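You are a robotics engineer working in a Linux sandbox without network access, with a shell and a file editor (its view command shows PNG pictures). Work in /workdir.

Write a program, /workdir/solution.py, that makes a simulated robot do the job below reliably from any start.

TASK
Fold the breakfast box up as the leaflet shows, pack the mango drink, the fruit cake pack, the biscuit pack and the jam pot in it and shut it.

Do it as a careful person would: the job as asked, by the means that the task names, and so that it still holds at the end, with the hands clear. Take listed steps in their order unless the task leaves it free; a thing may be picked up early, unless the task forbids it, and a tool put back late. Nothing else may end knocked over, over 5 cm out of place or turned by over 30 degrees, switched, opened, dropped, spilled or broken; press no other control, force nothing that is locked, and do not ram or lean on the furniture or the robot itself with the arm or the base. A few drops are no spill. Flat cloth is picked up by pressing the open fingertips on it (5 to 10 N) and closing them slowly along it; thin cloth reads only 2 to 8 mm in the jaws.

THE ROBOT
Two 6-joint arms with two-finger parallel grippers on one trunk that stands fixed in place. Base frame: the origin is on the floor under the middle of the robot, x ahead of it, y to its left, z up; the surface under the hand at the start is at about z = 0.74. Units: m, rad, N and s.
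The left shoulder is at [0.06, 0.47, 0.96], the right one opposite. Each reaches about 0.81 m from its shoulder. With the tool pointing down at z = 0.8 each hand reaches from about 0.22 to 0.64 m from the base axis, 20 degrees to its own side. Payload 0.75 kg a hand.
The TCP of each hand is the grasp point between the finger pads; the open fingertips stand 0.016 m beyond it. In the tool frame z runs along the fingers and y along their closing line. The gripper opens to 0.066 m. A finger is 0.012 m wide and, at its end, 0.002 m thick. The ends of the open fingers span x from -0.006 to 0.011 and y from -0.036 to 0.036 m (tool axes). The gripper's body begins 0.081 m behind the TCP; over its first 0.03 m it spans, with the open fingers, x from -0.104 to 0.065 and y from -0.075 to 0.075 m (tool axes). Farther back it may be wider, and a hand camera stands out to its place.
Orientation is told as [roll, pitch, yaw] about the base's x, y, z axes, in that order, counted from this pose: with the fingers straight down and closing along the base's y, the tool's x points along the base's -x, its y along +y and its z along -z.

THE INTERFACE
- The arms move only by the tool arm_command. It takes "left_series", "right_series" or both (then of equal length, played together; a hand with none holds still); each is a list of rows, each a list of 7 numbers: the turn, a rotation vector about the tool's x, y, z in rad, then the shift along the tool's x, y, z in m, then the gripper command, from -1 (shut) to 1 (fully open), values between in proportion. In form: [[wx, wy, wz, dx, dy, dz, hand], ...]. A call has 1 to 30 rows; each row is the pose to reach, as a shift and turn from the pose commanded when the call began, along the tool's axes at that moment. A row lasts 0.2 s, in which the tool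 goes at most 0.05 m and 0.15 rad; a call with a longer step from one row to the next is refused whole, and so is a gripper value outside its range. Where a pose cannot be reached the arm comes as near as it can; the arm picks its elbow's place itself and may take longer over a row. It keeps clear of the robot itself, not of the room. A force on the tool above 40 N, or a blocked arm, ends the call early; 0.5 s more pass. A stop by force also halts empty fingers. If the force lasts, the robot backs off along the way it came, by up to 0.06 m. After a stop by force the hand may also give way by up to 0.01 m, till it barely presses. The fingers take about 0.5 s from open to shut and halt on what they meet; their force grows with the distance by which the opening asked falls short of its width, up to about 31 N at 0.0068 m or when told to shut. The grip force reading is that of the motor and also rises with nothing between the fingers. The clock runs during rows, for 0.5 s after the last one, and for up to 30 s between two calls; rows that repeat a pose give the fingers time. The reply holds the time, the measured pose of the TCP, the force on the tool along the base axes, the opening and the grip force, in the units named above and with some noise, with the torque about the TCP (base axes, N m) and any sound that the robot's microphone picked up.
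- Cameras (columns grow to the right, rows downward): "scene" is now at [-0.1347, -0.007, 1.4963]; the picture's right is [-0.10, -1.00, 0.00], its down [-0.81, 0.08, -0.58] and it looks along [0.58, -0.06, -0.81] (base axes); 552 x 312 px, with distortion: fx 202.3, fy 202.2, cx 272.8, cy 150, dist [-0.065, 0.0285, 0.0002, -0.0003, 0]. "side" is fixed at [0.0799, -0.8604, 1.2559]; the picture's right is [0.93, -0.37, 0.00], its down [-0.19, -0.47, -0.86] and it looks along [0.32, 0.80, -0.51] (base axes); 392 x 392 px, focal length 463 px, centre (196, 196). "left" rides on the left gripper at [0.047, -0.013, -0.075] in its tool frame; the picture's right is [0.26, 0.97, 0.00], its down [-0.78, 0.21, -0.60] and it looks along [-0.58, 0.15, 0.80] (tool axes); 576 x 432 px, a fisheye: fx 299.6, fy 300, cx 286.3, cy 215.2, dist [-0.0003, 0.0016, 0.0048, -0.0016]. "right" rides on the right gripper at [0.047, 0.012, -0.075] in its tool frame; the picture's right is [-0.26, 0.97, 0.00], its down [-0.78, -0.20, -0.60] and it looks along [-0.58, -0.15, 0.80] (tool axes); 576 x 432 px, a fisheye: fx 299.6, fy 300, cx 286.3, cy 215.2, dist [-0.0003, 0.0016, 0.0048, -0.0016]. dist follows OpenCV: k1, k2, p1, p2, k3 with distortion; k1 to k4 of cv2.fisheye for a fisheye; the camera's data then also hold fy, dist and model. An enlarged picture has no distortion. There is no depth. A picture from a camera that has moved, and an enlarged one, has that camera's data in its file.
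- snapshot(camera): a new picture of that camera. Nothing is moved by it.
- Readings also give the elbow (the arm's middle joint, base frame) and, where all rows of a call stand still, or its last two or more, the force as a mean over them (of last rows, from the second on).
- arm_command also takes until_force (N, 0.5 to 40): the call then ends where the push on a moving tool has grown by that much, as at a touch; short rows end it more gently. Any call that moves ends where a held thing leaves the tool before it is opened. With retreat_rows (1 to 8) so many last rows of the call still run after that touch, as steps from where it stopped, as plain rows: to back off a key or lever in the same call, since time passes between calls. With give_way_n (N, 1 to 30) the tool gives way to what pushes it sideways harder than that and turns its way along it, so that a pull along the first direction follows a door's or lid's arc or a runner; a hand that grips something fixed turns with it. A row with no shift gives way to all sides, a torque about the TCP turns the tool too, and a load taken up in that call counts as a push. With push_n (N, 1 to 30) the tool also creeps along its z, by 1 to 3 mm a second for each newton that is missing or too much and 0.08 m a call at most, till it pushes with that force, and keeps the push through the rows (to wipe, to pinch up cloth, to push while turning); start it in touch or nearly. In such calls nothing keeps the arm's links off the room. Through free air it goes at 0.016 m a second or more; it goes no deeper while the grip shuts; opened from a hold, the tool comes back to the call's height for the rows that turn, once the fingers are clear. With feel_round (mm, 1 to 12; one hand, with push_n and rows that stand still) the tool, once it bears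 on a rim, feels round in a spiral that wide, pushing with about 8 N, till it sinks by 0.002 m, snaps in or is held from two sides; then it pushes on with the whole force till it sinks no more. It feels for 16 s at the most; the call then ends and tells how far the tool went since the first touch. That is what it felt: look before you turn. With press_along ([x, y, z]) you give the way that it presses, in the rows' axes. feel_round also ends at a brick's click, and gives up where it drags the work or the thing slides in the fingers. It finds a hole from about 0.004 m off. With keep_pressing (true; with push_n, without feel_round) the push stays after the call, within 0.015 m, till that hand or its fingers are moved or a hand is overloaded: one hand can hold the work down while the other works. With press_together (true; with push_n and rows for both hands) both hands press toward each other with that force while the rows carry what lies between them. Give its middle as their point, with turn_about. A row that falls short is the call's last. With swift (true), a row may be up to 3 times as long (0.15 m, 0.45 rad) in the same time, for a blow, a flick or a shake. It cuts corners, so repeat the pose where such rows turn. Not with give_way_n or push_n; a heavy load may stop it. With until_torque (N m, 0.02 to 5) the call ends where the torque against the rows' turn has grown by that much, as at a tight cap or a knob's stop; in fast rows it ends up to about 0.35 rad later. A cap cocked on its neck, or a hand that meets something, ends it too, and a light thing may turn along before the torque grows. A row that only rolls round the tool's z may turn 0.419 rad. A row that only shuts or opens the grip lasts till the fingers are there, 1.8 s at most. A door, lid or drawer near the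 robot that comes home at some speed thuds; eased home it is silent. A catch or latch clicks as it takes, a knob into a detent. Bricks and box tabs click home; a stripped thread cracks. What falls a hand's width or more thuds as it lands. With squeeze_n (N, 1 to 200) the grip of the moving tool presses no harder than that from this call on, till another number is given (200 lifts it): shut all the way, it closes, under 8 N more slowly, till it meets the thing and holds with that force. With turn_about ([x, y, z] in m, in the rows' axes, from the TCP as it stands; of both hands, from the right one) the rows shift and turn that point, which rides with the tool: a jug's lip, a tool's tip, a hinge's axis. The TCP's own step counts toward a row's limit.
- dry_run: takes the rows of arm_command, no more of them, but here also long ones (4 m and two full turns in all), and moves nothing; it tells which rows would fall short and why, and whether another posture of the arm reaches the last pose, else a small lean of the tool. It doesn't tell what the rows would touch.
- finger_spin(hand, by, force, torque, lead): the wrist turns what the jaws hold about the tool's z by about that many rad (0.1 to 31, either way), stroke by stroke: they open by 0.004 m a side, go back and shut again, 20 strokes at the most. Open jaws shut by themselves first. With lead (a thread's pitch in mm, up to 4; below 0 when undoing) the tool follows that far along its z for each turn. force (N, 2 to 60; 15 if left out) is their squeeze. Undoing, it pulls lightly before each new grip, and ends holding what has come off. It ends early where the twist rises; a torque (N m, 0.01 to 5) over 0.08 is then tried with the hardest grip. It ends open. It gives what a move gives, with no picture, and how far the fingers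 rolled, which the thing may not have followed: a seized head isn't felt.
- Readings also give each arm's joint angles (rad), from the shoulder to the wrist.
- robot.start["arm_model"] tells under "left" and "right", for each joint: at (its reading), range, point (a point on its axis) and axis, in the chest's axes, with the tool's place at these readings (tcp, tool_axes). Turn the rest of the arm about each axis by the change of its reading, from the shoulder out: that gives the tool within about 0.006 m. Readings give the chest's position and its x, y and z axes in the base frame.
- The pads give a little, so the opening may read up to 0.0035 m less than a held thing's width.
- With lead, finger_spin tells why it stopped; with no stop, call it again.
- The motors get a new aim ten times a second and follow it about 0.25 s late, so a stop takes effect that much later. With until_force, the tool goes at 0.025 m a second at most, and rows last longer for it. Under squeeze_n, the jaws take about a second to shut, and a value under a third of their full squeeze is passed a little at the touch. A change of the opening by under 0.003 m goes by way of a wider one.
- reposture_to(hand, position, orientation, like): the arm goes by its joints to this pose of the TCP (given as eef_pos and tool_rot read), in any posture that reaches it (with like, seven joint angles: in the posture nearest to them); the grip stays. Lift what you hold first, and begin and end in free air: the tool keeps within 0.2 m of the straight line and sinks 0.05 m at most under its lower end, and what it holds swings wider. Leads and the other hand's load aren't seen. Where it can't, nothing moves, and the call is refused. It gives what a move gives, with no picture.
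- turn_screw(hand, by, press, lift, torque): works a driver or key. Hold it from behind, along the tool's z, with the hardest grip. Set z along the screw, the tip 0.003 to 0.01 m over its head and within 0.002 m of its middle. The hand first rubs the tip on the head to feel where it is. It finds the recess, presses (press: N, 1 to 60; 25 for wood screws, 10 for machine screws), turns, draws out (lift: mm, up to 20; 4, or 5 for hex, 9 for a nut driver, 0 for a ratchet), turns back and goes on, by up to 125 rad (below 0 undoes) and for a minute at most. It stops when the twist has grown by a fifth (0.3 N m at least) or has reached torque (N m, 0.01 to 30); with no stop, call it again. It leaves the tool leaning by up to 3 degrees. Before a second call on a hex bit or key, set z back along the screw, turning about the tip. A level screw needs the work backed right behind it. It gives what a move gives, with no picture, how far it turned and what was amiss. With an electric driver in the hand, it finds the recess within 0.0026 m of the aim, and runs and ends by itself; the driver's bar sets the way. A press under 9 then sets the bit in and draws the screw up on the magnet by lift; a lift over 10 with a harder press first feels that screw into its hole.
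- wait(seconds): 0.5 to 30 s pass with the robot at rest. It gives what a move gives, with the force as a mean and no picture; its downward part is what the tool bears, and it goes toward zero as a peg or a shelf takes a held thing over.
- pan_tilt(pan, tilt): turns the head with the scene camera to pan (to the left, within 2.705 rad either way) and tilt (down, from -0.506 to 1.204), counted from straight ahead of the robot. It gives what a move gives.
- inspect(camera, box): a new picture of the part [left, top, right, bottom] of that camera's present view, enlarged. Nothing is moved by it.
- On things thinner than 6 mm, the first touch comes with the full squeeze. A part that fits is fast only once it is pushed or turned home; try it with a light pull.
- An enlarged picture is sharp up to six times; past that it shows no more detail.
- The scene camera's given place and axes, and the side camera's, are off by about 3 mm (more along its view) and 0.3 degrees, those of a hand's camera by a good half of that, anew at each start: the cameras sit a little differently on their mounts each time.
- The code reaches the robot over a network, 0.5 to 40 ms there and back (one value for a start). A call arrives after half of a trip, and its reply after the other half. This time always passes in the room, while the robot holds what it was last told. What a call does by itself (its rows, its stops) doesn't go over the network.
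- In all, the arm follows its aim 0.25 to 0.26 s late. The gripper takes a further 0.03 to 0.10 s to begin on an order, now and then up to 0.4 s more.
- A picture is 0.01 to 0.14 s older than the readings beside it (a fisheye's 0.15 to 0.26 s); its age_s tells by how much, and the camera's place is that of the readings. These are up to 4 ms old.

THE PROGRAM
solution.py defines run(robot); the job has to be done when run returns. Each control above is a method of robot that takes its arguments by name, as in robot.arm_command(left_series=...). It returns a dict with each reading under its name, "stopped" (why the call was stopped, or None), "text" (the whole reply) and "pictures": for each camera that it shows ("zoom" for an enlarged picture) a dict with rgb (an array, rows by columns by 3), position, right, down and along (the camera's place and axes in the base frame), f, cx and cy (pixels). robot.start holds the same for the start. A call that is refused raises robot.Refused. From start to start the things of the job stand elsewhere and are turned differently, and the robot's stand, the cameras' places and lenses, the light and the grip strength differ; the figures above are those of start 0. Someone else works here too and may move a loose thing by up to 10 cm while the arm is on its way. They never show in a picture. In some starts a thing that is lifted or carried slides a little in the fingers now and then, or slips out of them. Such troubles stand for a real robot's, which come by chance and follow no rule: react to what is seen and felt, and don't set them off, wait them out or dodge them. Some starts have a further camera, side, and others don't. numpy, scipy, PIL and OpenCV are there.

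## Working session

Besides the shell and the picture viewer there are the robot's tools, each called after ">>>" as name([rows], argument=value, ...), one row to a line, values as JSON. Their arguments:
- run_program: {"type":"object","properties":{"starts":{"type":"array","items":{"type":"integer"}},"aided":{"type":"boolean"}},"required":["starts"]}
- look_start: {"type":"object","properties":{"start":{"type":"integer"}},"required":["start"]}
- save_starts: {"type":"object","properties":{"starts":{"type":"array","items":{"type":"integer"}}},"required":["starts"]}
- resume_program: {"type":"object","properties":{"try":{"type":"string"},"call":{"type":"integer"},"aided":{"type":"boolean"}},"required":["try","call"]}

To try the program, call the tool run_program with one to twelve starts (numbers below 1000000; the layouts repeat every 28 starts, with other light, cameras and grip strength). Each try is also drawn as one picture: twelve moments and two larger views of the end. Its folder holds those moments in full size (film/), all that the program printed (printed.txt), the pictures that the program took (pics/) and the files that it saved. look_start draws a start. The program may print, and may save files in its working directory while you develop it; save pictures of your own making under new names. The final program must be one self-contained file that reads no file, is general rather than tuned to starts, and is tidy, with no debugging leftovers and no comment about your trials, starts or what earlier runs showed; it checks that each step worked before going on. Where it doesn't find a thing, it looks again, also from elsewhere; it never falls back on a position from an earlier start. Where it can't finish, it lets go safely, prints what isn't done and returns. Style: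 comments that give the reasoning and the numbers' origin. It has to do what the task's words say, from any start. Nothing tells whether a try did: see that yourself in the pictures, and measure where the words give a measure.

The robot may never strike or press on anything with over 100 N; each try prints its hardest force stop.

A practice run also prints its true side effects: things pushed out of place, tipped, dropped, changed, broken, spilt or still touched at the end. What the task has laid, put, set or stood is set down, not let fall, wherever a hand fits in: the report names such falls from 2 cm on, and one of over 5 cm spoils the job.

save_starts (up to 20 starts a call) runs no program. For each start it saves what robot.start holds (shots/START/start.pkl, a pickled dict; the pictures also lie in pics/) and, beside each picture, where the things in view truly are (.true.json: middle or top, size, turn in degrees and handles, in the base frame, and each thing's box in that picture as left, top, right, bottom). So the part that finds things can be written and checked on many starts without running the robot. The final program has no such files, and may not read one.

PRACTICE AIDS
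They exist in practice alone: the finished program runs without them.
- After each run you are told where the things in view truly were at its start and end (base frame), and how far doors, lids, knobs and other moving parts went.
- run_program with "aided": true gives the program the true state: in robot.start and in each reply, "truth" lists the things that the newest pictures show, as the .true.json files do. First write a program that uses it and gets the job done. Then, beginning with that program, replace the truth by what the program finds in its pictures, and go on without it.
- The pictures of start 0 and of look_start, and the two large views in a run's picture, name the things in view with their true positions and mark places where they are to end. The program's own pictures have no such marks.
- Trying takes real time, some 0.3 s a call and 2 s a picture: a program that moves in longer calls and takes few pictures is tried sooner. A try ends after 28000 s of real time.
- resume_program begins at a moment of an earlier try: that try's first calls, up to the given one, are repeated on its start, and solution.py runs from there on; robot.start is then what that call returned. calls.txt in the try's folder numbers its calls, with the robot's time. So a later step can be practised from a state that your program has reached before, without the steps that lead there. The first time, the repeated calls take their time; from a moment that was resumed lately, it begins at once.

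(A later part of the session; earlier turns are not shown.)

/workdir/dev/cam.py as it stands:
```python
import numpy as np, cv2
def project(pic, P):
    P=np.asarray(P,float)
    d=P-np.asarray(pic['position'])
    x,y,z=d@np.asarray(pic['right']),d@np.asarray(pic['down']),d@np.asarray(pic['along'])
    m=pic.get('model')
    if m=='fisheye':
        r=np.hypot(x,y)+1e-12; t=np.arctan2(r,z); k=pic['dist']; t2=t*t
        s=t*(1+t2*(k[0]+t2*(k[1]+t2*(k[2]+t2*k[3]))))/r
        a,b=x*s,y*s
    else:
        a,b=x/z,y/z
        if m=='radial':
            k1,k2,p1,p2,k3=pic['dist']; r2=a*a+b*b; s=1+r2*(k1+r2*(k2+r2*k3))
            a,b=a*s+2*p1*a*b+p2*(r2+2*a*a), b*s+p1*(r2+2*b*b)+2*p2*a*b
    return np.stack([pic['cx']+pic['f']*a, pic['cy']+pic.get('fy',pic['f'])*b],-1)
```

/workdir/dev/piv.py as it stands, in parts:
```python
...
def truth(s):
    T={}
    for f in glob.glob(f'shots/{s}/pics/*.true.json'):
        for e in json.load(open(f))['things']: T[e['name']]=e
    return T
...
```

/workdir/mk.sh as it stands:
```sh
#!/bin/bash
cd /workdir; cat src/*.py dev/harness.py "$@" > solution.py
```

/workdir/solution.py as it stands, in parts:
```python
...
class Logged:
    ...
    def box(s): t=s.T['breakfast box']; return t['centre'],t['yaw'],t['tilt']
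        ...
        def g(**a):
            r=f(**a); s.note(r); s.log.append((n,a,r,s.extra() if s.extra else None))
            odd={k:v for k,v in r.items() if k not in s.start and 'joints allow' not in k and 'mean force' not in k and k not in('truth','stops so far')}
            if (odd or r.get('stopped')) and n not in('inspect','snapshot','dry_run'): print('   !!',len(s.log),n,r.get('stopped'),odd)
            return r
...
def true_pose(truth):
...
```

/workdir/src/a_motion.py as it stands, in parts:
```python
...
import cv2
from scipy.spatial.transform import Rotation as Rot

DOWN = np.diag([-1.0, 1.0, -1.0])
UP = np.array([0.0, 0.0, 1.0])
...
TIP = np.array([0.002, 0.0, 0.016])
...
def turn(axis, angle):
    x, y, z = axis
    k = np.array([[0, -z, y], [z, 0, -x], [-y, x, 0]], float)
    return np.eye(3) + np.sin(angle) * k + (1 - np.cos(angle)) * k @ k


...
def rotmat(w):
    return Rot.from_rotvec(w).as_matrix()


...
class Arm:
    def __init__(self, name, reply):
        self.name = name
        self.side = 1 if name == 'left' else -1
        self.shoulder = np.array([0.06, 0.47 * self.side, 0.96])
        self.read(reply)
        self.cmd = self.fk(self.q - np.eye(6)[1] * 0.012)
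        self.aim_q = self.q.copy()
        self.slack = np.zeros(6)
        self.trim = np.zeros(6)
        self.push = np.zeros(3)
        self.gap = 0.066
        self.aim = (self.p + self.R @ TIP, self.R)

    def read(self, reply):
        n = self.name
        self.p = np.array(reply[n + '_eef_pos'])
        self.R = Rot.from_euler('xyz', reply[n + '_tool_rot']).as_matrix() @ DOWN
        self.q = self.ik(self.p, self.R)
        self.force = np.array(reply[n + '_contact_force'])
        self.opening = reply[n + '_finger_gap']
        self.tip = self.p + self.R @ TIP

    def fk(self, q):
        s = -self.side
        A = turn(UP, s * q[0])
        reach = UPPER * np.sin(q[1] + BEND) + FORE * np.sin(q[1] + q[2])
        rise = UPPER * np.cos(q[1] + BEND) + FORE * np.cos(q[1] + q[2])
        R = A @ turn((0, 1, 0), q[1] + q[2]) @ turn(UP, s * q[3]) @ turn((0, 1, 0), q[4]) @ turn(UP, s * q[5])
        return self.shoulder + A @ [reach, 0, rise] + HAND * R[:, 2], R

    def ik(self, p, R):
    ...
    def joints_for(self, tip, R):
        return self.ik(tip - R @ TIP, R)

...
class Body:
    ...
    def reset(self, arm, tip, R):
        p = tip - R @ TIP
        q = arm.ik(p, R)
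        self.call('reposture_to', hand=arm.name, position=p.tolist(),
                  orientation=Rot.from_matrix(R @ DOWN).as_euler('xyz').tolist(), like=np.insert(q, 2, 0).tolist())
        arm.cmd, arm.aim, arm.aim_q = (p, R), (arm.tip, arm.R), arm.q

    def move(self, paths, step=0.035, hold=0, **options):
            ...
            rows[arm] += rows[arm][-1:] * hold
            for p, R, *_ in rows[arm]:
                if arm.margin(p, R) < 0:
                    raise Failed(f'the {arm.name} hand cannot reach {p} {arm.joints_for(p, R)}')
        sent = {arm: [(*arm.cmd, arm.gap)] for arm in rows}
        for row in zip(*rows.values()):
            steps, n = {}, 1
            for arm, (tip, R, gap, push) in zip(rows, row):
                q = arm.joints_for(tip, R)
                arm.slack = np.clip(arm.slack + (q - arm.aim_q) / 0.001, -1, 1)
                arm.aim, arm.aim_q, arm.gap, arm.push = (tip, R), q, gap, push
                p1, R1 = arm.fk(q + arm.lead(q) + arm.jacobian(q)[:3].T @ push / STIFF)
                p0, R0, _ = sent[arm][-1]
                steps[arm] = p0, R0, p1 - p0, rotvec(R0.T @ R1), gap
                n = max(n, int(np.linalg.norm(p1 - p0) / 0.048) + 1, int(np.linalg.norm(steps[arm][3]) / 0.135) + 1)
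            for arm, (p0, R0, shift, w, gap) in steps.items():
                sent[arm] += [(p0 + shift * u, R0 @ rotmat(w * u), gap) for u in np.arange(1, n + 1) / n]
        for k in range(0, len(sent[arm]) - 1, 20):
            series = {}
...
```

View /workdir/pics/g.png

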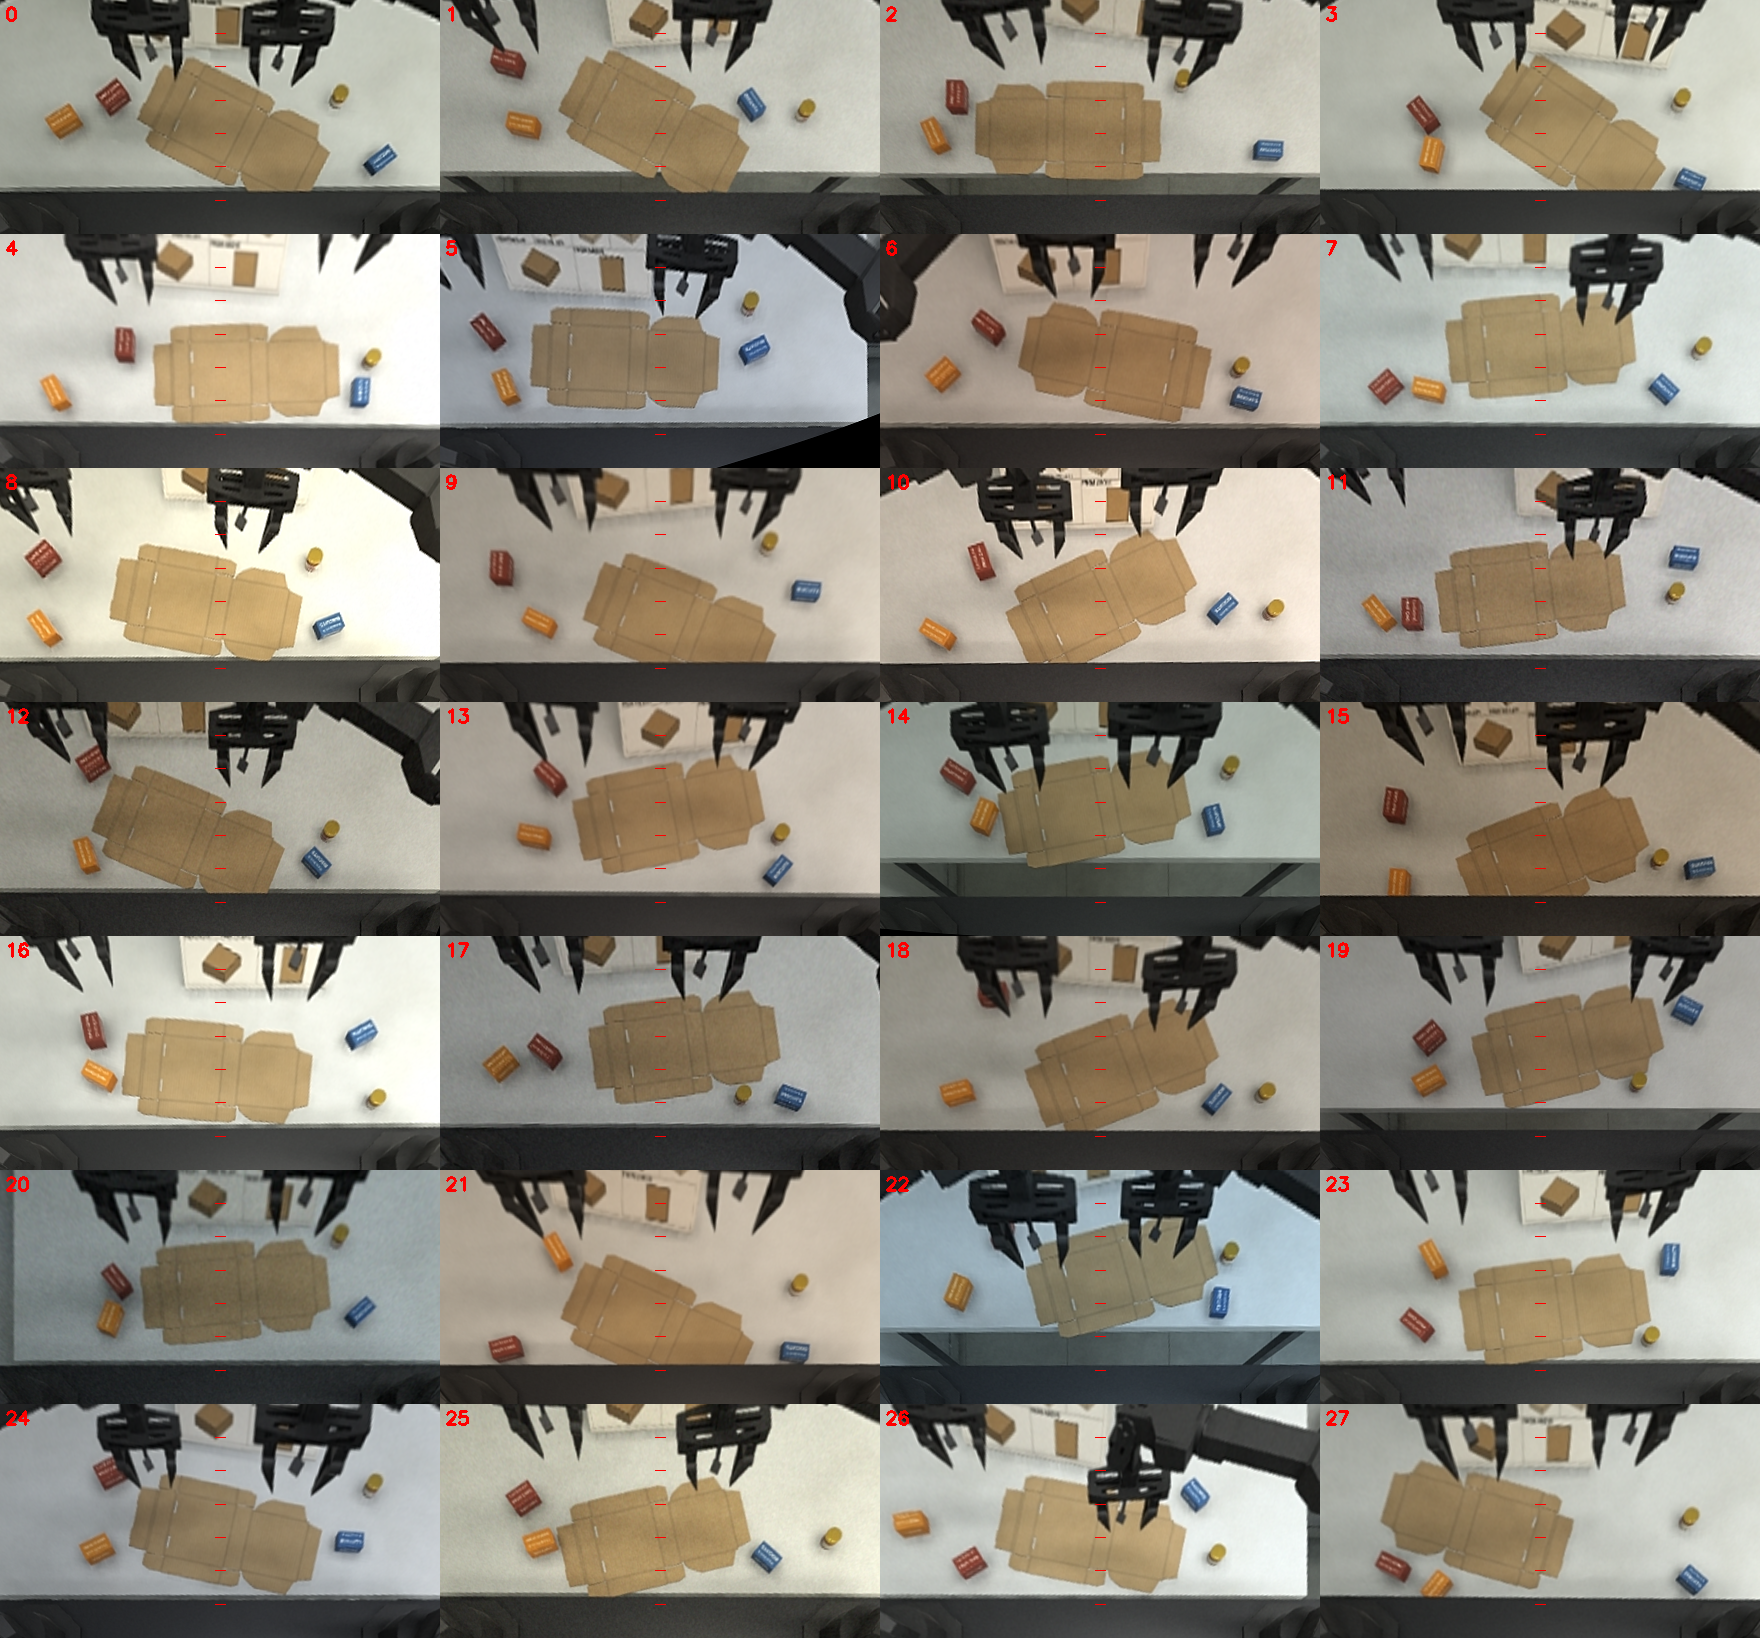

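```bash
cd /workdir
cat > src/b_box.py <<'EOF'


TABLE = 0.74
CARD = 3.0


def whole(half):
    return half + [(-x, y) for x, y in half[::-1]]


def mirrored(outline, sx, sy=1):
    return [(sx * x, sy * y) for x, y in outline]


# name: parent, a point of the crease, the way from the crease to the free edge, outline
PANELS = {
    'base': (None, (0, 0), (0, 1), whole([(96.5, -91.5), (96.5, 91.5)])),
    'front': ('base', (0, -91.5), (0, -1), whole([(96.5, -142.5), (96.5, -91.5)])),
    'top': ('front', (0, -142.5), (0, -1), whole([(92.5, -149.5), (92.5, -142.5)])),
    'inner': ('top', (0, -149.5), (0, -1),
              whole([(35, -197), (37, -199.7), (69, -199.7), (71, -197), (90, -197), (92.5, -149.5)])),
    'back': ('base', (0, 91.5), (0, 1), whole([(96.5, 91.5), (96.5, 142.7)])),
    'lid': ('back', (0, 142.7), (0, 1), whole([(92, 142.7), (92, 315.6)])),
    'flap': ('lid', (0, 315.6), (0, 1), whole([(86, 315.6), (75, 356)])),
}
EAR = [(98.5, 88), (145, 88), (145, 127), (134, 146), (98.5, 146)]
WING = [(92, 148), (99, 150), (108, 155.5), (117, 165), (134, 194), (134, 290), (92, 306)]
SIDES = {'near': 1, 'far': -1}
for _name, _s in SIDES.items():
    PANELS[_name + ' side'] = ('base', (96.5 * _s, 0), (_s, 0),
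                               mirrored([(96.5, -88), (146.5, -88), (146.5, 88), (96.5, 88)], _s))
    PANELS[_name + ' back ear'] = (_name + ' side', (0, 88), (0, 1), mirrored(EAR, _s))
    PANELS[_name + ' front ear'] = (_name + ' side', (0, -88), (0, -1), mirrored(EAR, _s, -1))
    PANELS[_name + ' wing'] = ('lid', (92 * _s, 0), (_s, 0), mirrored(WING, _s))


def dotted(outline, pitch=7.0):
    """The corners of an outline and points between them; also which are no corners."""
    points, plain = [], []
    for a, b in zip(outline, outline[1:] + outline[:1]):
        n = int(np.hypot(b[0] - a[0], b[1] - a[1]) / pitch) + 1
        points += list(np.linspace(a, b, n, endpoint=False))
        plain += [False] + [True] * (n - 1)
    return np.array(points), np.array(plain)


RIMS = {name: dotted(panel[3]) for name, panel in PANELS.items()}


class Box:
    def __init__(self):
        self.pose = np.zeros(3)
        self.angles = dict.fromkeys(PANELS, 0.0)
        self.mirror = 1

    def axes(self):
        return turn(UP, self.pose[2]) * [self.mirror, 1, 1]

    def point(self, mm):
        return np.asarray(mm) @ self.axes().T / 1000 + [*self.pose[:2], TABLE]

    def local(self, point):
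        return (np.asarray(point) - [*self.pose[:2], TABLE]) @ self.axes() * 1000

    def folded(self, name, mm, **angles):
        """Where a point of the flat blank is with the creases as they are, or as given."""
        p = np.asarray(mm, float)
        while name != 'base':
            parent, (x, y), (u, v), _ = PANELS[name]
            crease = np.array([x, y, CARD / 2])
            p = (p - crease) @ turn((v, -u, 0), np.radians(angles.get(name, self.angles[name]))).T + crease
            name = parent
        return p

    def rims(self):
        """The outline of each face of each panel, in the base frame."""
        return [self.point(self.folded(name, np.c_[points, np.full(len(points), z)]))
                for name, (points, _) in RIMS.items() for z in (0, CARD)]
EOF
cat > src/c_sight.py <<'EOF'


def ramp(x, zero, one):
    return np.clip((x - zero) / (one - zero), 0, 1)


def sample(image, uv):
    uv = np.asarray(uv, np.float32)
    return cv2.remap(image, uv[..., 0], uv[..., 1], cv2.INTER_LINEAR)


def silhouette(outlines, shape):
    mask = np.zeros(shape, np.uint8)
    for uv in outlines:
        cv2.fillPoly(mask, [np.round(np.clip(uv, -3000, 3000) * 16).astype(np.int32)], 1, shift=4)
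    return mask


def table_grid(x0, x1, y0, y1, pitch, z=TABLE):
    x, y = np.meshgrid(np.arange(x0, x1, pitch), np.arange(y0, y1, pitch))
    return np.stack([x, y, np.full_like(x, z)], -1)


class View:
    def __init__(self, picture, mount, arm=None):
        self.picture, self.mount, self.arm = picture, mount, arm
        self.told = (np.array(picture['position']),
                     np.column_stack([picture['right'], picture['down'], picture['along']]))
        if arm:
            self.q = arm.q.copy()
            p, R = arm.fk(self.q)
            self.told = R.T @ (self.told[0] - p), R.T @ self.told[1]
        rgb = cv2.GaussianBlur(np.asarray(picture['rgb'], np.float32), (0, 0), 0.8)
        self.shape = rgb.shape[:2]
        seen = sample(rgb, self.project(table_grid(0.25, 0.61, -0.55, 0.55, 0.006))).reshape(-1, 3)
        seen = seen[seen.min(1) > 0]
        if len(seen) < 50:
            seen = rgb.reshape(-1, 3)
        blue = seen[:, 2]
        white = np.median(seen[blue >= 0.85 * np.percentile(blue, 95)], 0)
        self.rgb = r, g, b = np.moveaxis((rgb + 2) / (white + 2), -1, 0)
        self.red, self.yellow = np.log(r / g), np.log(g / b)
        warm = self.red + self.yellow
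        self.tint = r - b
        self.card = (ramp(warm, 0.2, 0.35) * ramp(warm, 1.1, 0.9) * ramp(self.red, 0.45, 0.35)
                     * ramp(self.yellow, 0.08, 0.16) * ramp(r, 0.2, 0.3))
        self.table = ramp(np.hypot(self.red, self.yellow), 0.22, 0.12) * ramp(g, 0.42, 0.55)

    def pose(self):
        p, R = self.told
        if self.arm:
            p0, R0 = self.arm.fk(self.q + self.arm.offset)
            p, R = p0 + R0 @ p, R0 @ R
        return p + R @ self.mount[:3], R @ rotmat(self.mount[3:])

    def project(self, points):
        p, R = self.pose()
        x, y, z = np.moveaxis((points - p) @ R, -1, 0)
        pic = self.picture
        if pic.get('model') == 'fisheye':
            r = np.hypot(x, y) + 1e-12
            t = np.minimum(np.arctan2(r, z), 1.5)
            scale = t * np.polyval([*pic['dist'][::-1], 1], t * t) / r
            a, b = x * scale, y * scale
        else:
            a, b = x / np.maximum(z, 1e-3), y / np.maximum(z, 1e-3)
            if pic.get('model') == 'radial':
                k1, k2, p1, p2, k3 = pic['dist']
                r2 = a * a + b * b
                scale = np.polyval([k3, k2, k1, 1], r2)
                a, b = (a * scale + 2 * p1 * a * b + p2 * (r2 + 2 * a * a),
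                        b * scale + p1 * (r2 + 2 * b * b) + 2 * p2 * a * b)
        return np.stack([pic['cx'] + pic['f'] * a, pic['cy'] + pic.get('fy', pic['f']) * b], -1)

    def shadow(self, points, z=TABLE):
        """Where the lines of sight through these points meet a level plane."""
        eye = self.pose()[0]
        return (eye + (points - eye) * ((z - eye[2]) / (points[..., 2:] - eye[2])))[..., :2]

    def agreement(self, box):
        mask = silhouette([self.project(rim) for rim in box.rims()], self.shape)
        return float((self.card - self.table)[mask > 0].sum())

    def edges(self, box, reach):
        """Pairs points of the box's silhouette with the nearest change from card to table."""
        outlines = [self.project(rim) for rim in box.rims()]
        mask = silhouette(outlines, self.shape).astype(np.float32)
        along = np.concatenate([np.roll(uv, -1, 0) - np.roll(uv, 1, 0) for uv in outlines])
        twin = np.concatenate([outlines[k ^ 1] for k in range(len(outlines))])
        plain = np.concatenate([np.tile(flags, 2) for _, flags in RIMS.values()])
        uv = np.concatenate(outlines)
        normal = along[:, ::-1] * [1, -1] / (np.linalg.norm(along, axis=1, keepdims=True) + 1e-9)
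        cover = sample(mask, uv[:, None] + normal[:, None] * np.array([-5, -2.5, 2.5, 5])[:, None]) @ [1, 1, -1, -1]
        normal *= np.sign(cover)[:, None]
        inside = (uv > 6).all(1) & (uv < np.array(self.shape[::-1]) - 7).all(1)
        index = np.flatnonzero(plain & inside & (abs(cover) > 1.7) & (((uv - twin) * normal).sum(1) >= 0))
        if not len(index):
            return index, uv[index], normal[index]
        steps = np.arange(-reach - 5, reach + 6)
        line = uv[index, None] + normal[index, None] * steps[:, None]
        card, table, tint = (sample(image, line) for image in (self.card, self.table, self.tint))
        n = 2 * reach + 1
        score = sum(card[:, k:k + n] for k in range(5)) * sum(table[:, k:k + n] for k in range(6, 11)) / 25
        best = np.argmax(score * (1 - 0.3 * abs(steps[5:-5]) / reach), 1)
        near = np.take_along_axis(tint, best[:, None] + np.arange(11), 1)
        on, off = near[:, :2].mean(1), near[:, -2:].mean(1)
        share = np.clip((near[:, 2:-2] - off[:, None]) / np.maximum(on - off, 0.02)[:, None], 0, 1)
        found = uv[index] + normal[index] * (best - reach + share.sum(1) - 3.5)[:, None]
        good = score[np.arange(len(best)), best] > 0.5
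        return index[good], found[good], normal[index][good]


def fit(box, views, unknowns, reaches):
    """unknowns: (container, key, spread) - each is changed in place, held near its value by its spread."""
    spread = np.array([s for _, _, s in unknowns])
    moved = np.zeros(len(unknowns))
    for reach in reaches:
        pairs = [view.edges(box, reach) for view in views]

        def misfit():
            points = np.concatenate(box.rims())
            return np.concatenate([((view.project(points[index]) - found) * normal).sum(1)
                                   for view, (index, found, normal) in zip(views, pairs)])

        r = misfit()
        if len(r) < 12:
            return 0, np.inf
        J = []
        for holder, key, s in unknowns:
            holder[key] += s * 1e-3
            J.append((misfit() - r) / 1e-3)
            holder[key] -= s * 1e-3
        J, step = np.array(J).T, np.zeros(len(unknowns))
        for _ in range(5):
            weight = 0.2 / (1 + ((r + J @ step) / (0.15 * reach)) ** 2)
            step = np.linalg.solve(J.T @ (J * weight[:, None]) + np.eye(len(step)), -J.T @ (weight * r) - moved)
        moved += step
        for (holder, key, _), change in zip(unknowns, step * spread):
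            holder[key] += change
    left = abs(r + J @ step)
    return int((left < 1.5).sum()), float(np.median(left))


def search_box(box, view, yaws):
    """Slides the box's silhouette over the whole table for the place with most card and least table in it."""
    pitch, half = 0.005, 0.55
    grid = table_grid(0.2 - half, 0.65 + half, -0.35 - half, 0.35 + half, pitch)
    evidence = sample(view.card - view.table, view.project(grid))
    evidence[(grid[..., 0] < 0.15) | (grid[..., 0] > 0.8)] = 0
    size, best = int(2 * half / pitch), (-np.inf, None)
    for yaw in yaws:
        box.pose[2] = yaw
        shape = silhouette([(view.shadow(rim) - box.pose[:2] + half) / pitch for rim in box.rims()], (size, size))
        _, score, _, (i, j) = cv2.minMaxLoc(cv2.matchTemplate(evidence, shape.astype(np.float32), cv2.TM_CCORR))
        best = max(best, (score / shape.sum(), (*(grid[j, i, :2] + half), yaw)))
    box.pose[:] = best[1]
    return best[0]
EOF
python3 - <<'EOF'
s=open('/workdir/src/a_motion.py').read()
s=s.replace("""        self.read(reply)
        self.cmd = self.fk(""","""        self.offset = np.zeros(6)
        self.read(reply)
        self.cmd = self.fk(""")
s=s.replace("""        self.p = np.array(reply[n + '_eef_pos'])
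        self.R = Rot.from_euler('xyz', reply[n + '_tool_rot']).as_matrix() @ DOWN
        self.q = self.ik(self.p, self.R)
""","""        self.q = self.ik(np.array(reply[n + '_eef_pos']),
                         Rot.from_euler('xyz', reply[n + '_tool_rot']).as_matrix() @ DOWN)
        self.p, self.R = self.fk(self.q + self.offset)
""")
s=s.replace("return self.ik(tip - R @ TIP, R)","return self.ik(tip - R @ TIP, R) - self.offset")
s=s.replace("""        p = tip - R @ TIP
        q = arm.ik(p, R)
""","""        q = arm.joints_for(tip, R)
        p, R = arm.fk(q)
""")
open('/workdir/src/a_motion.py','w').write(s)
EOF
cat > dev/t1.py <<'EOF'
import sys,time; sys.path[:0]=['/workdir','/workdir/dev']
from solution import *; from piv import truth
for s in range(28):
    st=pickle.load(open(f'shots/{s}/start.pkl','rb')); t=time.time()
    v=View(st['pictures']['scene'],np.zeros(6)); b=Box(); b.pose[:]=(.4,0,0)
    sc=search_box(b,v,np.radians(np.arange(0,360,6))); q=fit(b,[v],[(b.pose,0,.02),(b.pose,1,.02),(b.pose,2,.1)],(6,4,3))
    tp=np.array(true_pose(list(truth(s).values()))); d=b.pose-tp; d[2]=(d[2]+np.pi)%(2*np.pi)-np.pi
    print(s,round(sc,2),q[0],round(q[1],2),np.round(d*[1000,1000,57.3],1),round(time.time()-t,1),end=' | ' if s%2==0 else '\n')
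EOF
./mk.sh dev/cam.py && python3 dev/t1.py
```

```text
0 0.89 166 0.28 [ 8.2 -1.7  0.6] 0.5 | 1 0.93 162 0.21 [ 3.8 -0.1  0.1] 0.5
2 0.9 156 0.15 [-4.9 -1.6  0.2] 0.5 | 3 0.87 165 0.21 [9.8 2.2 0.1] 0.5
4 0.85 187 0.27 [-1.3 -1.1 -0.3] 0.5 | 5 0.89 211 0.15 [ 0.5 -1.   0.2] 0.4
6 0.9 209 0.11 [-0.9  1.7  0. ] 0.4 | 7 0.87 195 0.13 [ 1.5  7.4 -0.2] 0.4
8 0.95 190 0.1 [0.3 8.3 0.1] 0.3 | 9 0.81 149 0.09 [-0.6  3.4  0. ] 0.3
10 0.9 179 0.19 [-4.3 -0.1  0.3] 0.3 | 11 0.9 203 0.14 [ 7.3 -2.3 -0.2] 0.4
12 0.91 177 0.17 [ 6.8  1.2 -0.2] 0.4 | 13 0.89 208 0.18 [-2.6  0.7 -0.3] 0.4
14 0.9 148 0.2 [ 0.5  4.  -0. ] 0.4 | 15 0.82 153 0.23 [1.6 2.1 0.1] 0.4
16 0.9 204 0.13 [1.8 0.9 0.5] 0.4 | 17 0.9 199 0.22 [ 4.7 -1.3  0.1] 0.3
18 0.88 178 0.2 [-0.6  3.  -0.2] 0.4 | 19 0.88 197 0.19 [ 0.   1.6 -0.1] 0.3
20 0.88 211 0.14 [-3.8  0.8  0.1] 0.4 | 21 0.82 147 0.16 [0.4 4.2 0.2] 0.4
22 0.83 149 0.19 [-4.1  0.7  0.4] 0.3 | 23 0.9 183 0.17 [-3.4 -2.1  0.4] 0.3
24 0.88 208 0.15 [-6.6 -4.9  0.1] 0.4 | 25 0.91 178 0.16 [ 1.3 -5.6 -0.2] 0.3
26 0.82 179 0.22 [-6.7 -5.2 -0.1] 0.3 | 27 0.87 197 0.19 [-2.4  0.4 -0.5] 0.6
```

```bash
cd /workdir && cat > dev/t2.py <<'EOF'
import sys,time; sys.path[:0]=['/workdir','/workdir/dev']
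from solution import *; from piv import truth
import collections
A=collections.defaultdict(list); tiles=[]
for s in range(28):
    st=pickle.load(open(f'shots/{s}/start.pkl','rb')); T=truth(s)
    for cam in ('scene','side'):
        v=View(st['pictures'][cam],np.zeros(6))
        for n in ('mango drink','fruit cake pack','biscuit pack','jam pot','breakfast box'):
            if n not in T: continue
            e=T[n]; g=table_grid(-.45,.46,-.45,.46,.1,.5).reshape(-1,3)*e['size']*([.6,.6,1] if 'jam' in n else 1)@turn(UP,np.radians(e['yaw'])).T+e['centre']
            uv=v.project(g)[None]
            if uv.min()<0 or (uv.max((0,1))>np.array(v.shape[::-1])).any(): continue
            c=np.median([sample(x,uv)[0] for x in (v.red,v.yellow,v.rgb.max(0))],1)
            if c[2]>.22: A[n].append(c)
for n,a in A.items(): print(n,len(a),np.round(np.percentile(a,[3,50,97],0).T,2).tolist())
for s in (4,7,20):
    st,log=pickle.load(open(f'runs/008_start{s}/log.pkl','rb')); T=truth(s)
    for n in ('mango drink','fruit cake pack','biscuit pack','jam pot'):
        best=None
        for l in log:
            for cam,p in l[2]['pictures'].items():
                c=np.array(T[n]['centre']); uv=project(p,c); sc=p['f']/np.linalg.norm(c-p['position']); h=int(sc*.06)
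                if h<uv[0]<p['rgb'].shape[1]-h and h<uv[1]<p['rgb'].shape[0]-h and (best is None or sc>best[0]): best=(sc,p['rgb'][int(uv[1])-h:int(uv[1])+h,int(uv[0])-h:int(uv[0])+h])
        tiles.append(cv2.resize(best[1],(150,150),interpolation=cv2.INTER_CUBIC))
cv2.imwrite('pics/g.png',np.vstack([np.hstack(tiles[:6]),np.hstack(tiles[6:])])[...,::-1])
EOF
python3 dev/t2.py | sed 's/\(\.[0-9][0-9]\)[0-9]*/\1/g'
```

```text
mango drink 56 [[0.22, 0.34, 0.41], [0.23, 0.51, 0.73], [0.69, 0.88, 0.97]]
fruit cake pack 55 [[0.12, 0.4, 0.54], [0.04, 0.1, 0.18], [0.43, 0.63, 0.74]]
biscuit pack 56 [[-0.36, -0.26, -0.18], [-0.35, -0.28, -0.21], [0.68, 0.74, 0.83]]
jam pot 56 [[0.14, 0.19, 0.21], [0.58, 0.81, 0.9], [0.61, 0.73, 0.82]]
breakfast box 56 [[0.15, 0.18, 0.18], [0.27, 0.29, 0.31], [0.7, 0.75, 0.83]]
```

View /workdir/pics/g.png

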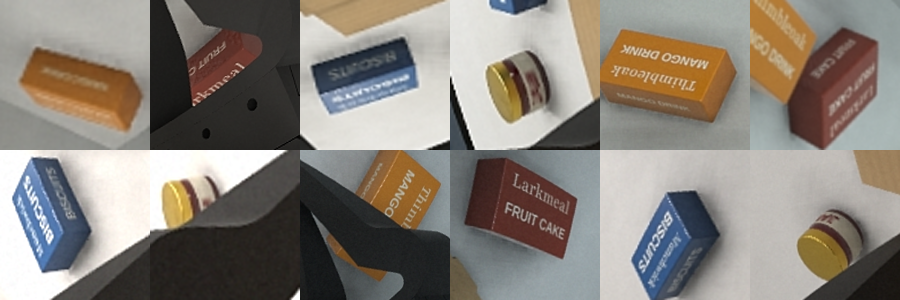

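```bash
cd /workdir && cat > src/d_items.py <<'EOF'


def block(length, width, height):
    return np.array([(x * length / 2, y * width / 2, z * height) for x in (-1, 1) for y in (-1, 1) for z in (0, 1)])


def pack_shapes(length, width, height):
    return [(size, block(*size)) for size in ((length, width, height), (length, height, width))]


def pot_shapes(across, height, lid):
    ring = [(across / 2 * np.cos(a), across / 2 * np.sin(a)) for a in np.radians(np.arange(0, 360, 15))]
    return [((across, across, height), np.array([(x, y, z) for x, y in ring for z in (height - lid, height)])),
            ((height, across, across),
             np.array([(x, y, z + across / 2) for y, z in ring for x in (height / 2 - lid, height / 2)]))]


COMPASS = np.array([(np.cos(a), np.sin(a)) for a in np.radians(np.arange(0, 360, 10))])


class Item:
    def __init__(self, name, shapes, colour, squeeze):
        self.name, self.shapes, self.colour, self.squeeze = name, shapes, colour, squeeze
        self.size = shapes[0][0]
        self.pose = None

    def corners(self):
        return block(*self.size) @ turn(UP, self.pose[2]).T / 1000 + [*self.pose[:2], TABLE]

    def sightings(self, view, area):
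        """For each patch of this item's colour: (misfit in mm, pose, size as it lies)."""
        grid = table_grid(*area, 0.001)
        uv = view.project(grid)
        red, yellow, light = (sample(image, uv) for image in (view.red, view.yellow, view.rgb.max(0)))
        mask = (self.colour(red, yellow) & (light > 0.2)).astype(np.uint8)
        mask = cv2.morphologyEx(mask, cv2.MORPH_OPEN, np.ones((3, 3), np.uint8))
        count, labels = cv2.connectedComponents(cv2.dilate(mask, np.ones((9, 9), np.uint8)))
        hidden = cv2.dilate(cv2.erode(((light < 0.36) & (labels == 0)).astype(np.uint8), np.ones((5, 5), np.uint8)),
                            np.ones((19, 19), np.uint8))
        found = []
        for k in range(1, count):
            patch = (labels == k) & (mask > 0)
            if not 300 < patch.sum() < 30000:
                continue
            points = grid[patch][:, :2]
            reach = points @ COMPASS.T
            extent, cut = reach.max(0), hidden[patch][reach.argmax(0)] > 0
            for order, (size, shape) in enumerate(self.shapes):
                def misfit(pose):
                    corners = shape @ turn(UP, pose[2]).T / 1000 + [*pose[:2], TABLE]
                    over = ((view.shadow(corners) @ COMPASS.T).max(0) - extent) * 1000 - 1
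                    return np.where(cut & (over > 0), 0.1 * over, over)

                best = min((least_squares(misfit, [*points.mean(0), yaw], x_scale=[0.01, 0.01, 0.3])
                            for yaw in np.arange(0, 6.2, 1.05)), key=lambda result: result.cost)
                found.append((np.sqrt(np.mean(best.fun ** 2)) + 0.7 * order + 4 * cut.mean(), tuple(best.x), size))
        return sorted(found)


def breakfast():
    return [
        Item('mango drink', pack_shapes(84, 46, 33), lambda red, yellow: (red > 0.3) & (yellow > 0.52) & (red > 0.31 * yellow), 20),
        Item('fruit cake pack', pack_shapes(80, 50, 32), lambda red, yellow: (red > 0.3) & (yellow < 0.6 * red), 5),
        Item('biscuit pack', pack_shapes(75, 45, 26), lambda red, yellow: (red < -0.16) & (yellow < -0.16), 6),
        Item('jam pot', pot_shapes(43, 35, 8), lambda red, yellow: (yellow > 0.45) & (abs(red) < 0.12 + 0.14 * yellow), 20),
    ]
EOF
sed -i 's/^from scipy.spatial.transform import Rotation as Rot/from scipy.optimize import least_squares\n&/' src/a_motion.py
cat > dev/t3.py <<'EOF'
import sys,time; sys.path[:0]=['/workdir','/workdir/dev']
from solution import *; from piv import truth
import collections
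A=collections.defaultdict(list); t=time.time()
for s in range(28):
    st=pickle.load(open(f'shots/{s}/start.pkl','rb')); T=truth(s)
    m=np.zeros(6); v=View(st['pictures']['scene'],m); b=Box(); b.pose[:]=true_pose(list(T.values()))
    fit(b,[v],[(m,k,.003 if k<3 else .005) for k in range(6)],(6,4,3))
    for it in breakfast():
        f=it.sightings(v,(.18,.72,-.68,.68)); e=T[it.name]
        if not f: print(s,it.name,'none'); continue
        c,p,size=f[0]; d=(np.array(p[:2])-e['centre'][:2])*1000; dy=(np.degrees(p[2])-e['yaw']+90)%180-90 if 'jam' not in it.name else 0
        if abs(d).max()>4 or abs(dy)>6 or size!=it.size or c>3: print(s,it.name,round(c,1),d.round(1),round(dy),size)
        else: A[it.name].append([c,*d,dy])
for n,a in A.items(): print(n,len(a),np.mean(a,0).round(1),np.std(a,0).round(1))
print((time.time()-t)/112)
EOF
./mk.sh dev/cam.py && python3 dev/t3.py
```

```text
0 mango drink 10.0 [-1.5 -0. ] -1 (84, 46, 33)
0 fruit cake pack 6.4 [-0.5  0.2] 1 (80, 50, 32)
0 biscuit pack 6.4 [ 2.2 -1.7] -2 (75, 45, 26)
0 jam pot 3.6 [-3.  2.] 0 (43, 43, 35)
1 mango drink 9.4 [ 1.6 -0.4] 2 (84, 46, 33)
1 fruit cake pack 4.7 [5.8 0.5] -5 (80, 50, 32)
1 biscuit pack 7.4 [ 0.8 -1.3] 3 (75, 45, 26)
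1 jam pot 3.5 [-2.2  0.7] 0 (43, 43, 35)
2 mango drink 9.8 [-1.3 -2.8] -4 (84, 46, 33)
2 fruit cake pack 6.2 [-0.6 -1.1] 0 (80, 50, 32)
2 biscuit pack 7.5 [3.  1.5] -4 (75, 45, 26)
2 jam pot 3.2 [-4.6  0.9] 0 (43, 43, 35)
3 mango drink 8.2 [2.4 3.4] -1 (84, 46, 33)
3 fruit cake pack 5.0 [-0.1  0.6] 0 (80, 50, 32)
3 biscuit pack 7.0 [-4.8 -1.6] -7 (75, 45, 26)
3 jam pot 3.5 [-4.6  3.1] 0 (43, 43, 35)
4 mango drink 11.0 [ 2.3 -2. ] -7 (84, 46, 33)
4 fruit cake pack 8.0 [ 1.7 -1.1] -3 (80, 50, 32)
4 biscuit pack 8.4 [-1.9  1.2] 3 (75, 45, 26)
4 jam pot 4.0 [-5.5  5.2] 0 (43, 43, 35)
5 mango drink 9.9 [-2.   2.3] 0 (84, 46, 33)
5 fruit cake pack 6.7 [-1.6  0.8] 0 (80, 50, 32)
5 biscuit pack 5.0 [2.4 1.1] -1 (75, 45, 26)
5 jam pot 4.1 [-1.5  2.5] 0 (43, 43, 35)
6 mango drink 10.6 [-0.3  0.6] -3 (84, 46, 33)
6 fruit cake pack 6.4 [ 1.  -0.1] 1 (80, 50, 32)
6 biscuit pack 8.0 [ 0.7 -0.9] -4 (75, 45, 26)
6 jam pot 2.9 [-7.5  4.8] 0 (35, 43, 43)
7 mango drink 10.3 [2.7 1.8] 2 (84, 46, 33)
7 fruit cake pack 6.2 [0.7 2. ] 0 (80, 50, 32)
7 biscuit pack 7.3 [-1.3  1.1] 2 (75, 45, 26)
7 jam pot 3.6 [-5.5  5. ] 0 (43, 43, 35)
8 mango drink 7.8 [-2.5  0.5] -5 (84, 46, 33)
8 fruit cake pack 5.6 [-2.5 -0.5] 0 (80, 50, 32)
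8 biscuit pack 6.6 [2.4 0.5] -2 (75, 45, 26)
9 mango drink 9.6 [-0.4 -0.7] 6 (84, 46, 33)
9 fruit cake pack 7.1 [-1.6  0.9] -3 (80, 50, 32)
9 biscuit pack 9.2 [ 1.1 -0.2] -5 (75, 45, 26)
9 jam pot 4.6 [-3.3  2. ] 0 (43, 43, 35)
10 mango drink 6.8 [-1.3 -1.5] 0 (84, 46, 33)
10 fruit cake pack 4.7 [-2.8 -0.1] -1 (80, 50, 32)
10 biscuit pack 6.2 [1.4 0.5] -3 (75, 45, 26)
11 mango drink 8.5 [-0.4 -2.3] 0 (84, 46, 33)
11 fruit cake pack 4.9 [-0.1 -0.7] -1 (80, 50, 32)
11 biscuit pack 7.7 [-0.1  0.6] -3 (75, 45, 26)
11 jam pot 2.8 [ 14.5 -10.1] 0 (35, 43, 43)
12 mango drink 6.7 [-0.1  0.5] -2 (84, 46, 33)
12 fruit cake pack 5.0 [ 4.1 -1.5] 5 (80, 50, 32)
12 biscuit pack 5.4 [-3.9  6.6] 3 (75, 26, 45)
12 jam pot 2.0 [-7.1  6.7] 0 (35, 43, 43)
13 mango drink 11.5 [2. 1.] 0 (84, 46, 33)
13 fruit cake pack 5.6 [ 8.8 -0.5] -4 (80, 50, 32)
13 biscuit pack 7.3 [-0.5  0.2] 0 (75, 45, 26)
13 jam pot 2.6 [-7.6  6.2] 0 (35, 43, 43)
14 mango drink 7.6 [-0.2  1. ] -4 (84, 46, 33)
14 fruit cake pack 5.5 [0.4 2.2] 3 (80, 50, 32)
14 biscuit pack 6.0 [ 0.3 -1. ] 1 (75, 45, 26)
14 jam pot 3.3 [-3.3  2.7] 0 (43, 43, 35)
15 mango drink 9.0 [-3.   3.7] -5 (84, 46, 33)
15 fruit cake pack 4.5 [ 0.1 -0. ] -2 (80, 50, 32)
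15 biscuit pack 8.3 [0.1 0.2] -5 (75, 45, 26)
16 mango drink 8.6 [-2.2 -1. ] 4 (84, 46, 33)
16 fruit cake pack 5.9 [-3.2  0.7] -1 (80, 50, 32)
16 biscuit pack 8.4 [1.7 2.2] -5 (75, 45, 26)
17 mango drink 10.7 [-2.2 -1.6] -1 (84, 46, 33)
17 fruit cake pack 6.0 [-0.1 -1.6] 1 (80, 50, 32)
17 biscuit pack 5.7 [-0.2 -0.6] 1 (75, 45, 26)
17 jam pot 2.6 [-8.2  4.4] 0 (35, 43, 43)
18 mango drink 9.3 [-1.   2.5] 4 (84, 46, 33)
18 fruit cake pack 8.6 [20.3  2.7] 68 (80, 50, 32)
18 biscuit pack 6.5 [-1.1 -0.2] 1 (75, 45, 26)
18 jam pot 2.0 [-4.9  1.7] 0 (43, 43, 35)
19 mango drink 8.0 [ 0.1 -0.7] 1 (84, 46, 33)
19 fruit cake pack 5.6 [-0.5 -2.1] -1 (80, 50, 32)
19 biscuit pack 8.3 [-0.1  0.6] -2 (75, 45, 26)
20 mango drink 10.8 [-0.   0.8] 0 (84, 46, 33)
20 fruit cake pack 8.1 [-1.9  0. ] 1 (80, 50, 32)
20 biscuit pack 7.5 [0.3 0.3] -3 (75, 45, 26)
20 jam pot 5.6 [-4.8  2.5] 0 (43, 43, 35)
21 mango drink 10.2 [-1.6  0.7] 0 (84, 46, 33)
21 fruit cake pack 5.5 [-0.5  0.9] -1 (80, 50, 32)
21 biscuit pack 8.1 [ 0.7 -2. ] -4 (75, 45, 26)
22 mango drink 10.6 [-1.4 -1.8] 1 (84, 46, 33)
22 fruit cake pack none
22 biscuit pack 4.8 [ 0.3 -0.3] 2 (75, 45, 26)
22 jam pot 4.3 [-2.8  1.9] 0 (43, 43, 35)
23 mango drink 10.6 [-2.7  0.7] 1 (84, 46, 33)
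23 fruit cake pack 5.5 [-0.9 -0.9] 1 (80, 50, 32)
23 biscuit pack 7.7 [ 0.5 -2.3] 3 (75, 45, 26)
24 mango drink 9.7 [-1.7  1. ] -1 (84, 46, 33)
24 fruit cake pack 5.9 [ 2.6 -6. ] -1 (80, 50, 32)
24 biscuit pack 7.2 [ 0.2 -0.2] -1 (75, 45, 26)
24 jam pot 4.7 [-3.5  2.3] 0 (43, 43, 35)
25 mango drink 8.1 [-0.1  2. ] 1 (84, 46, 33)
25 fruit cake pack 5.7 [-0.5 -0.7] -1 (80, 50, 32)
25 biscuit pack 7.4 [-6.4  3.5] 2 (75, 26, 45)
26 mango drink 12.8 [ 0.3 -1.3] 0 (84, 46, 33)
26 fruit cake pack 6.8 [ 0.2 -0.3] -2 (80, 50, 32)
26 biscuit pack 9.1 [-0.4  0.6] 0 (75, 45, 26)
26 jam pot 2.9 [-9.6  5.8] 0 (35, 43, 43)
27 mango drink 15.2 [ 2.6 -1.5] -12 (84, 33, 46)
27 fruit cake pack 6.7 [ 1.4 -0.3] 2 (80, 50, 32)
27 biscuit pack 8.2 [-3.8  0.7] 1 (75, 45, 26)
27 jam pot 4.0 [-7.5  3.8] 0 (43, 43, 35)
jam pot 8 [ 2.3 -1.8  2.   0. ] [0.4 1.5 0.8 0. ]
0.15245051681995392
```

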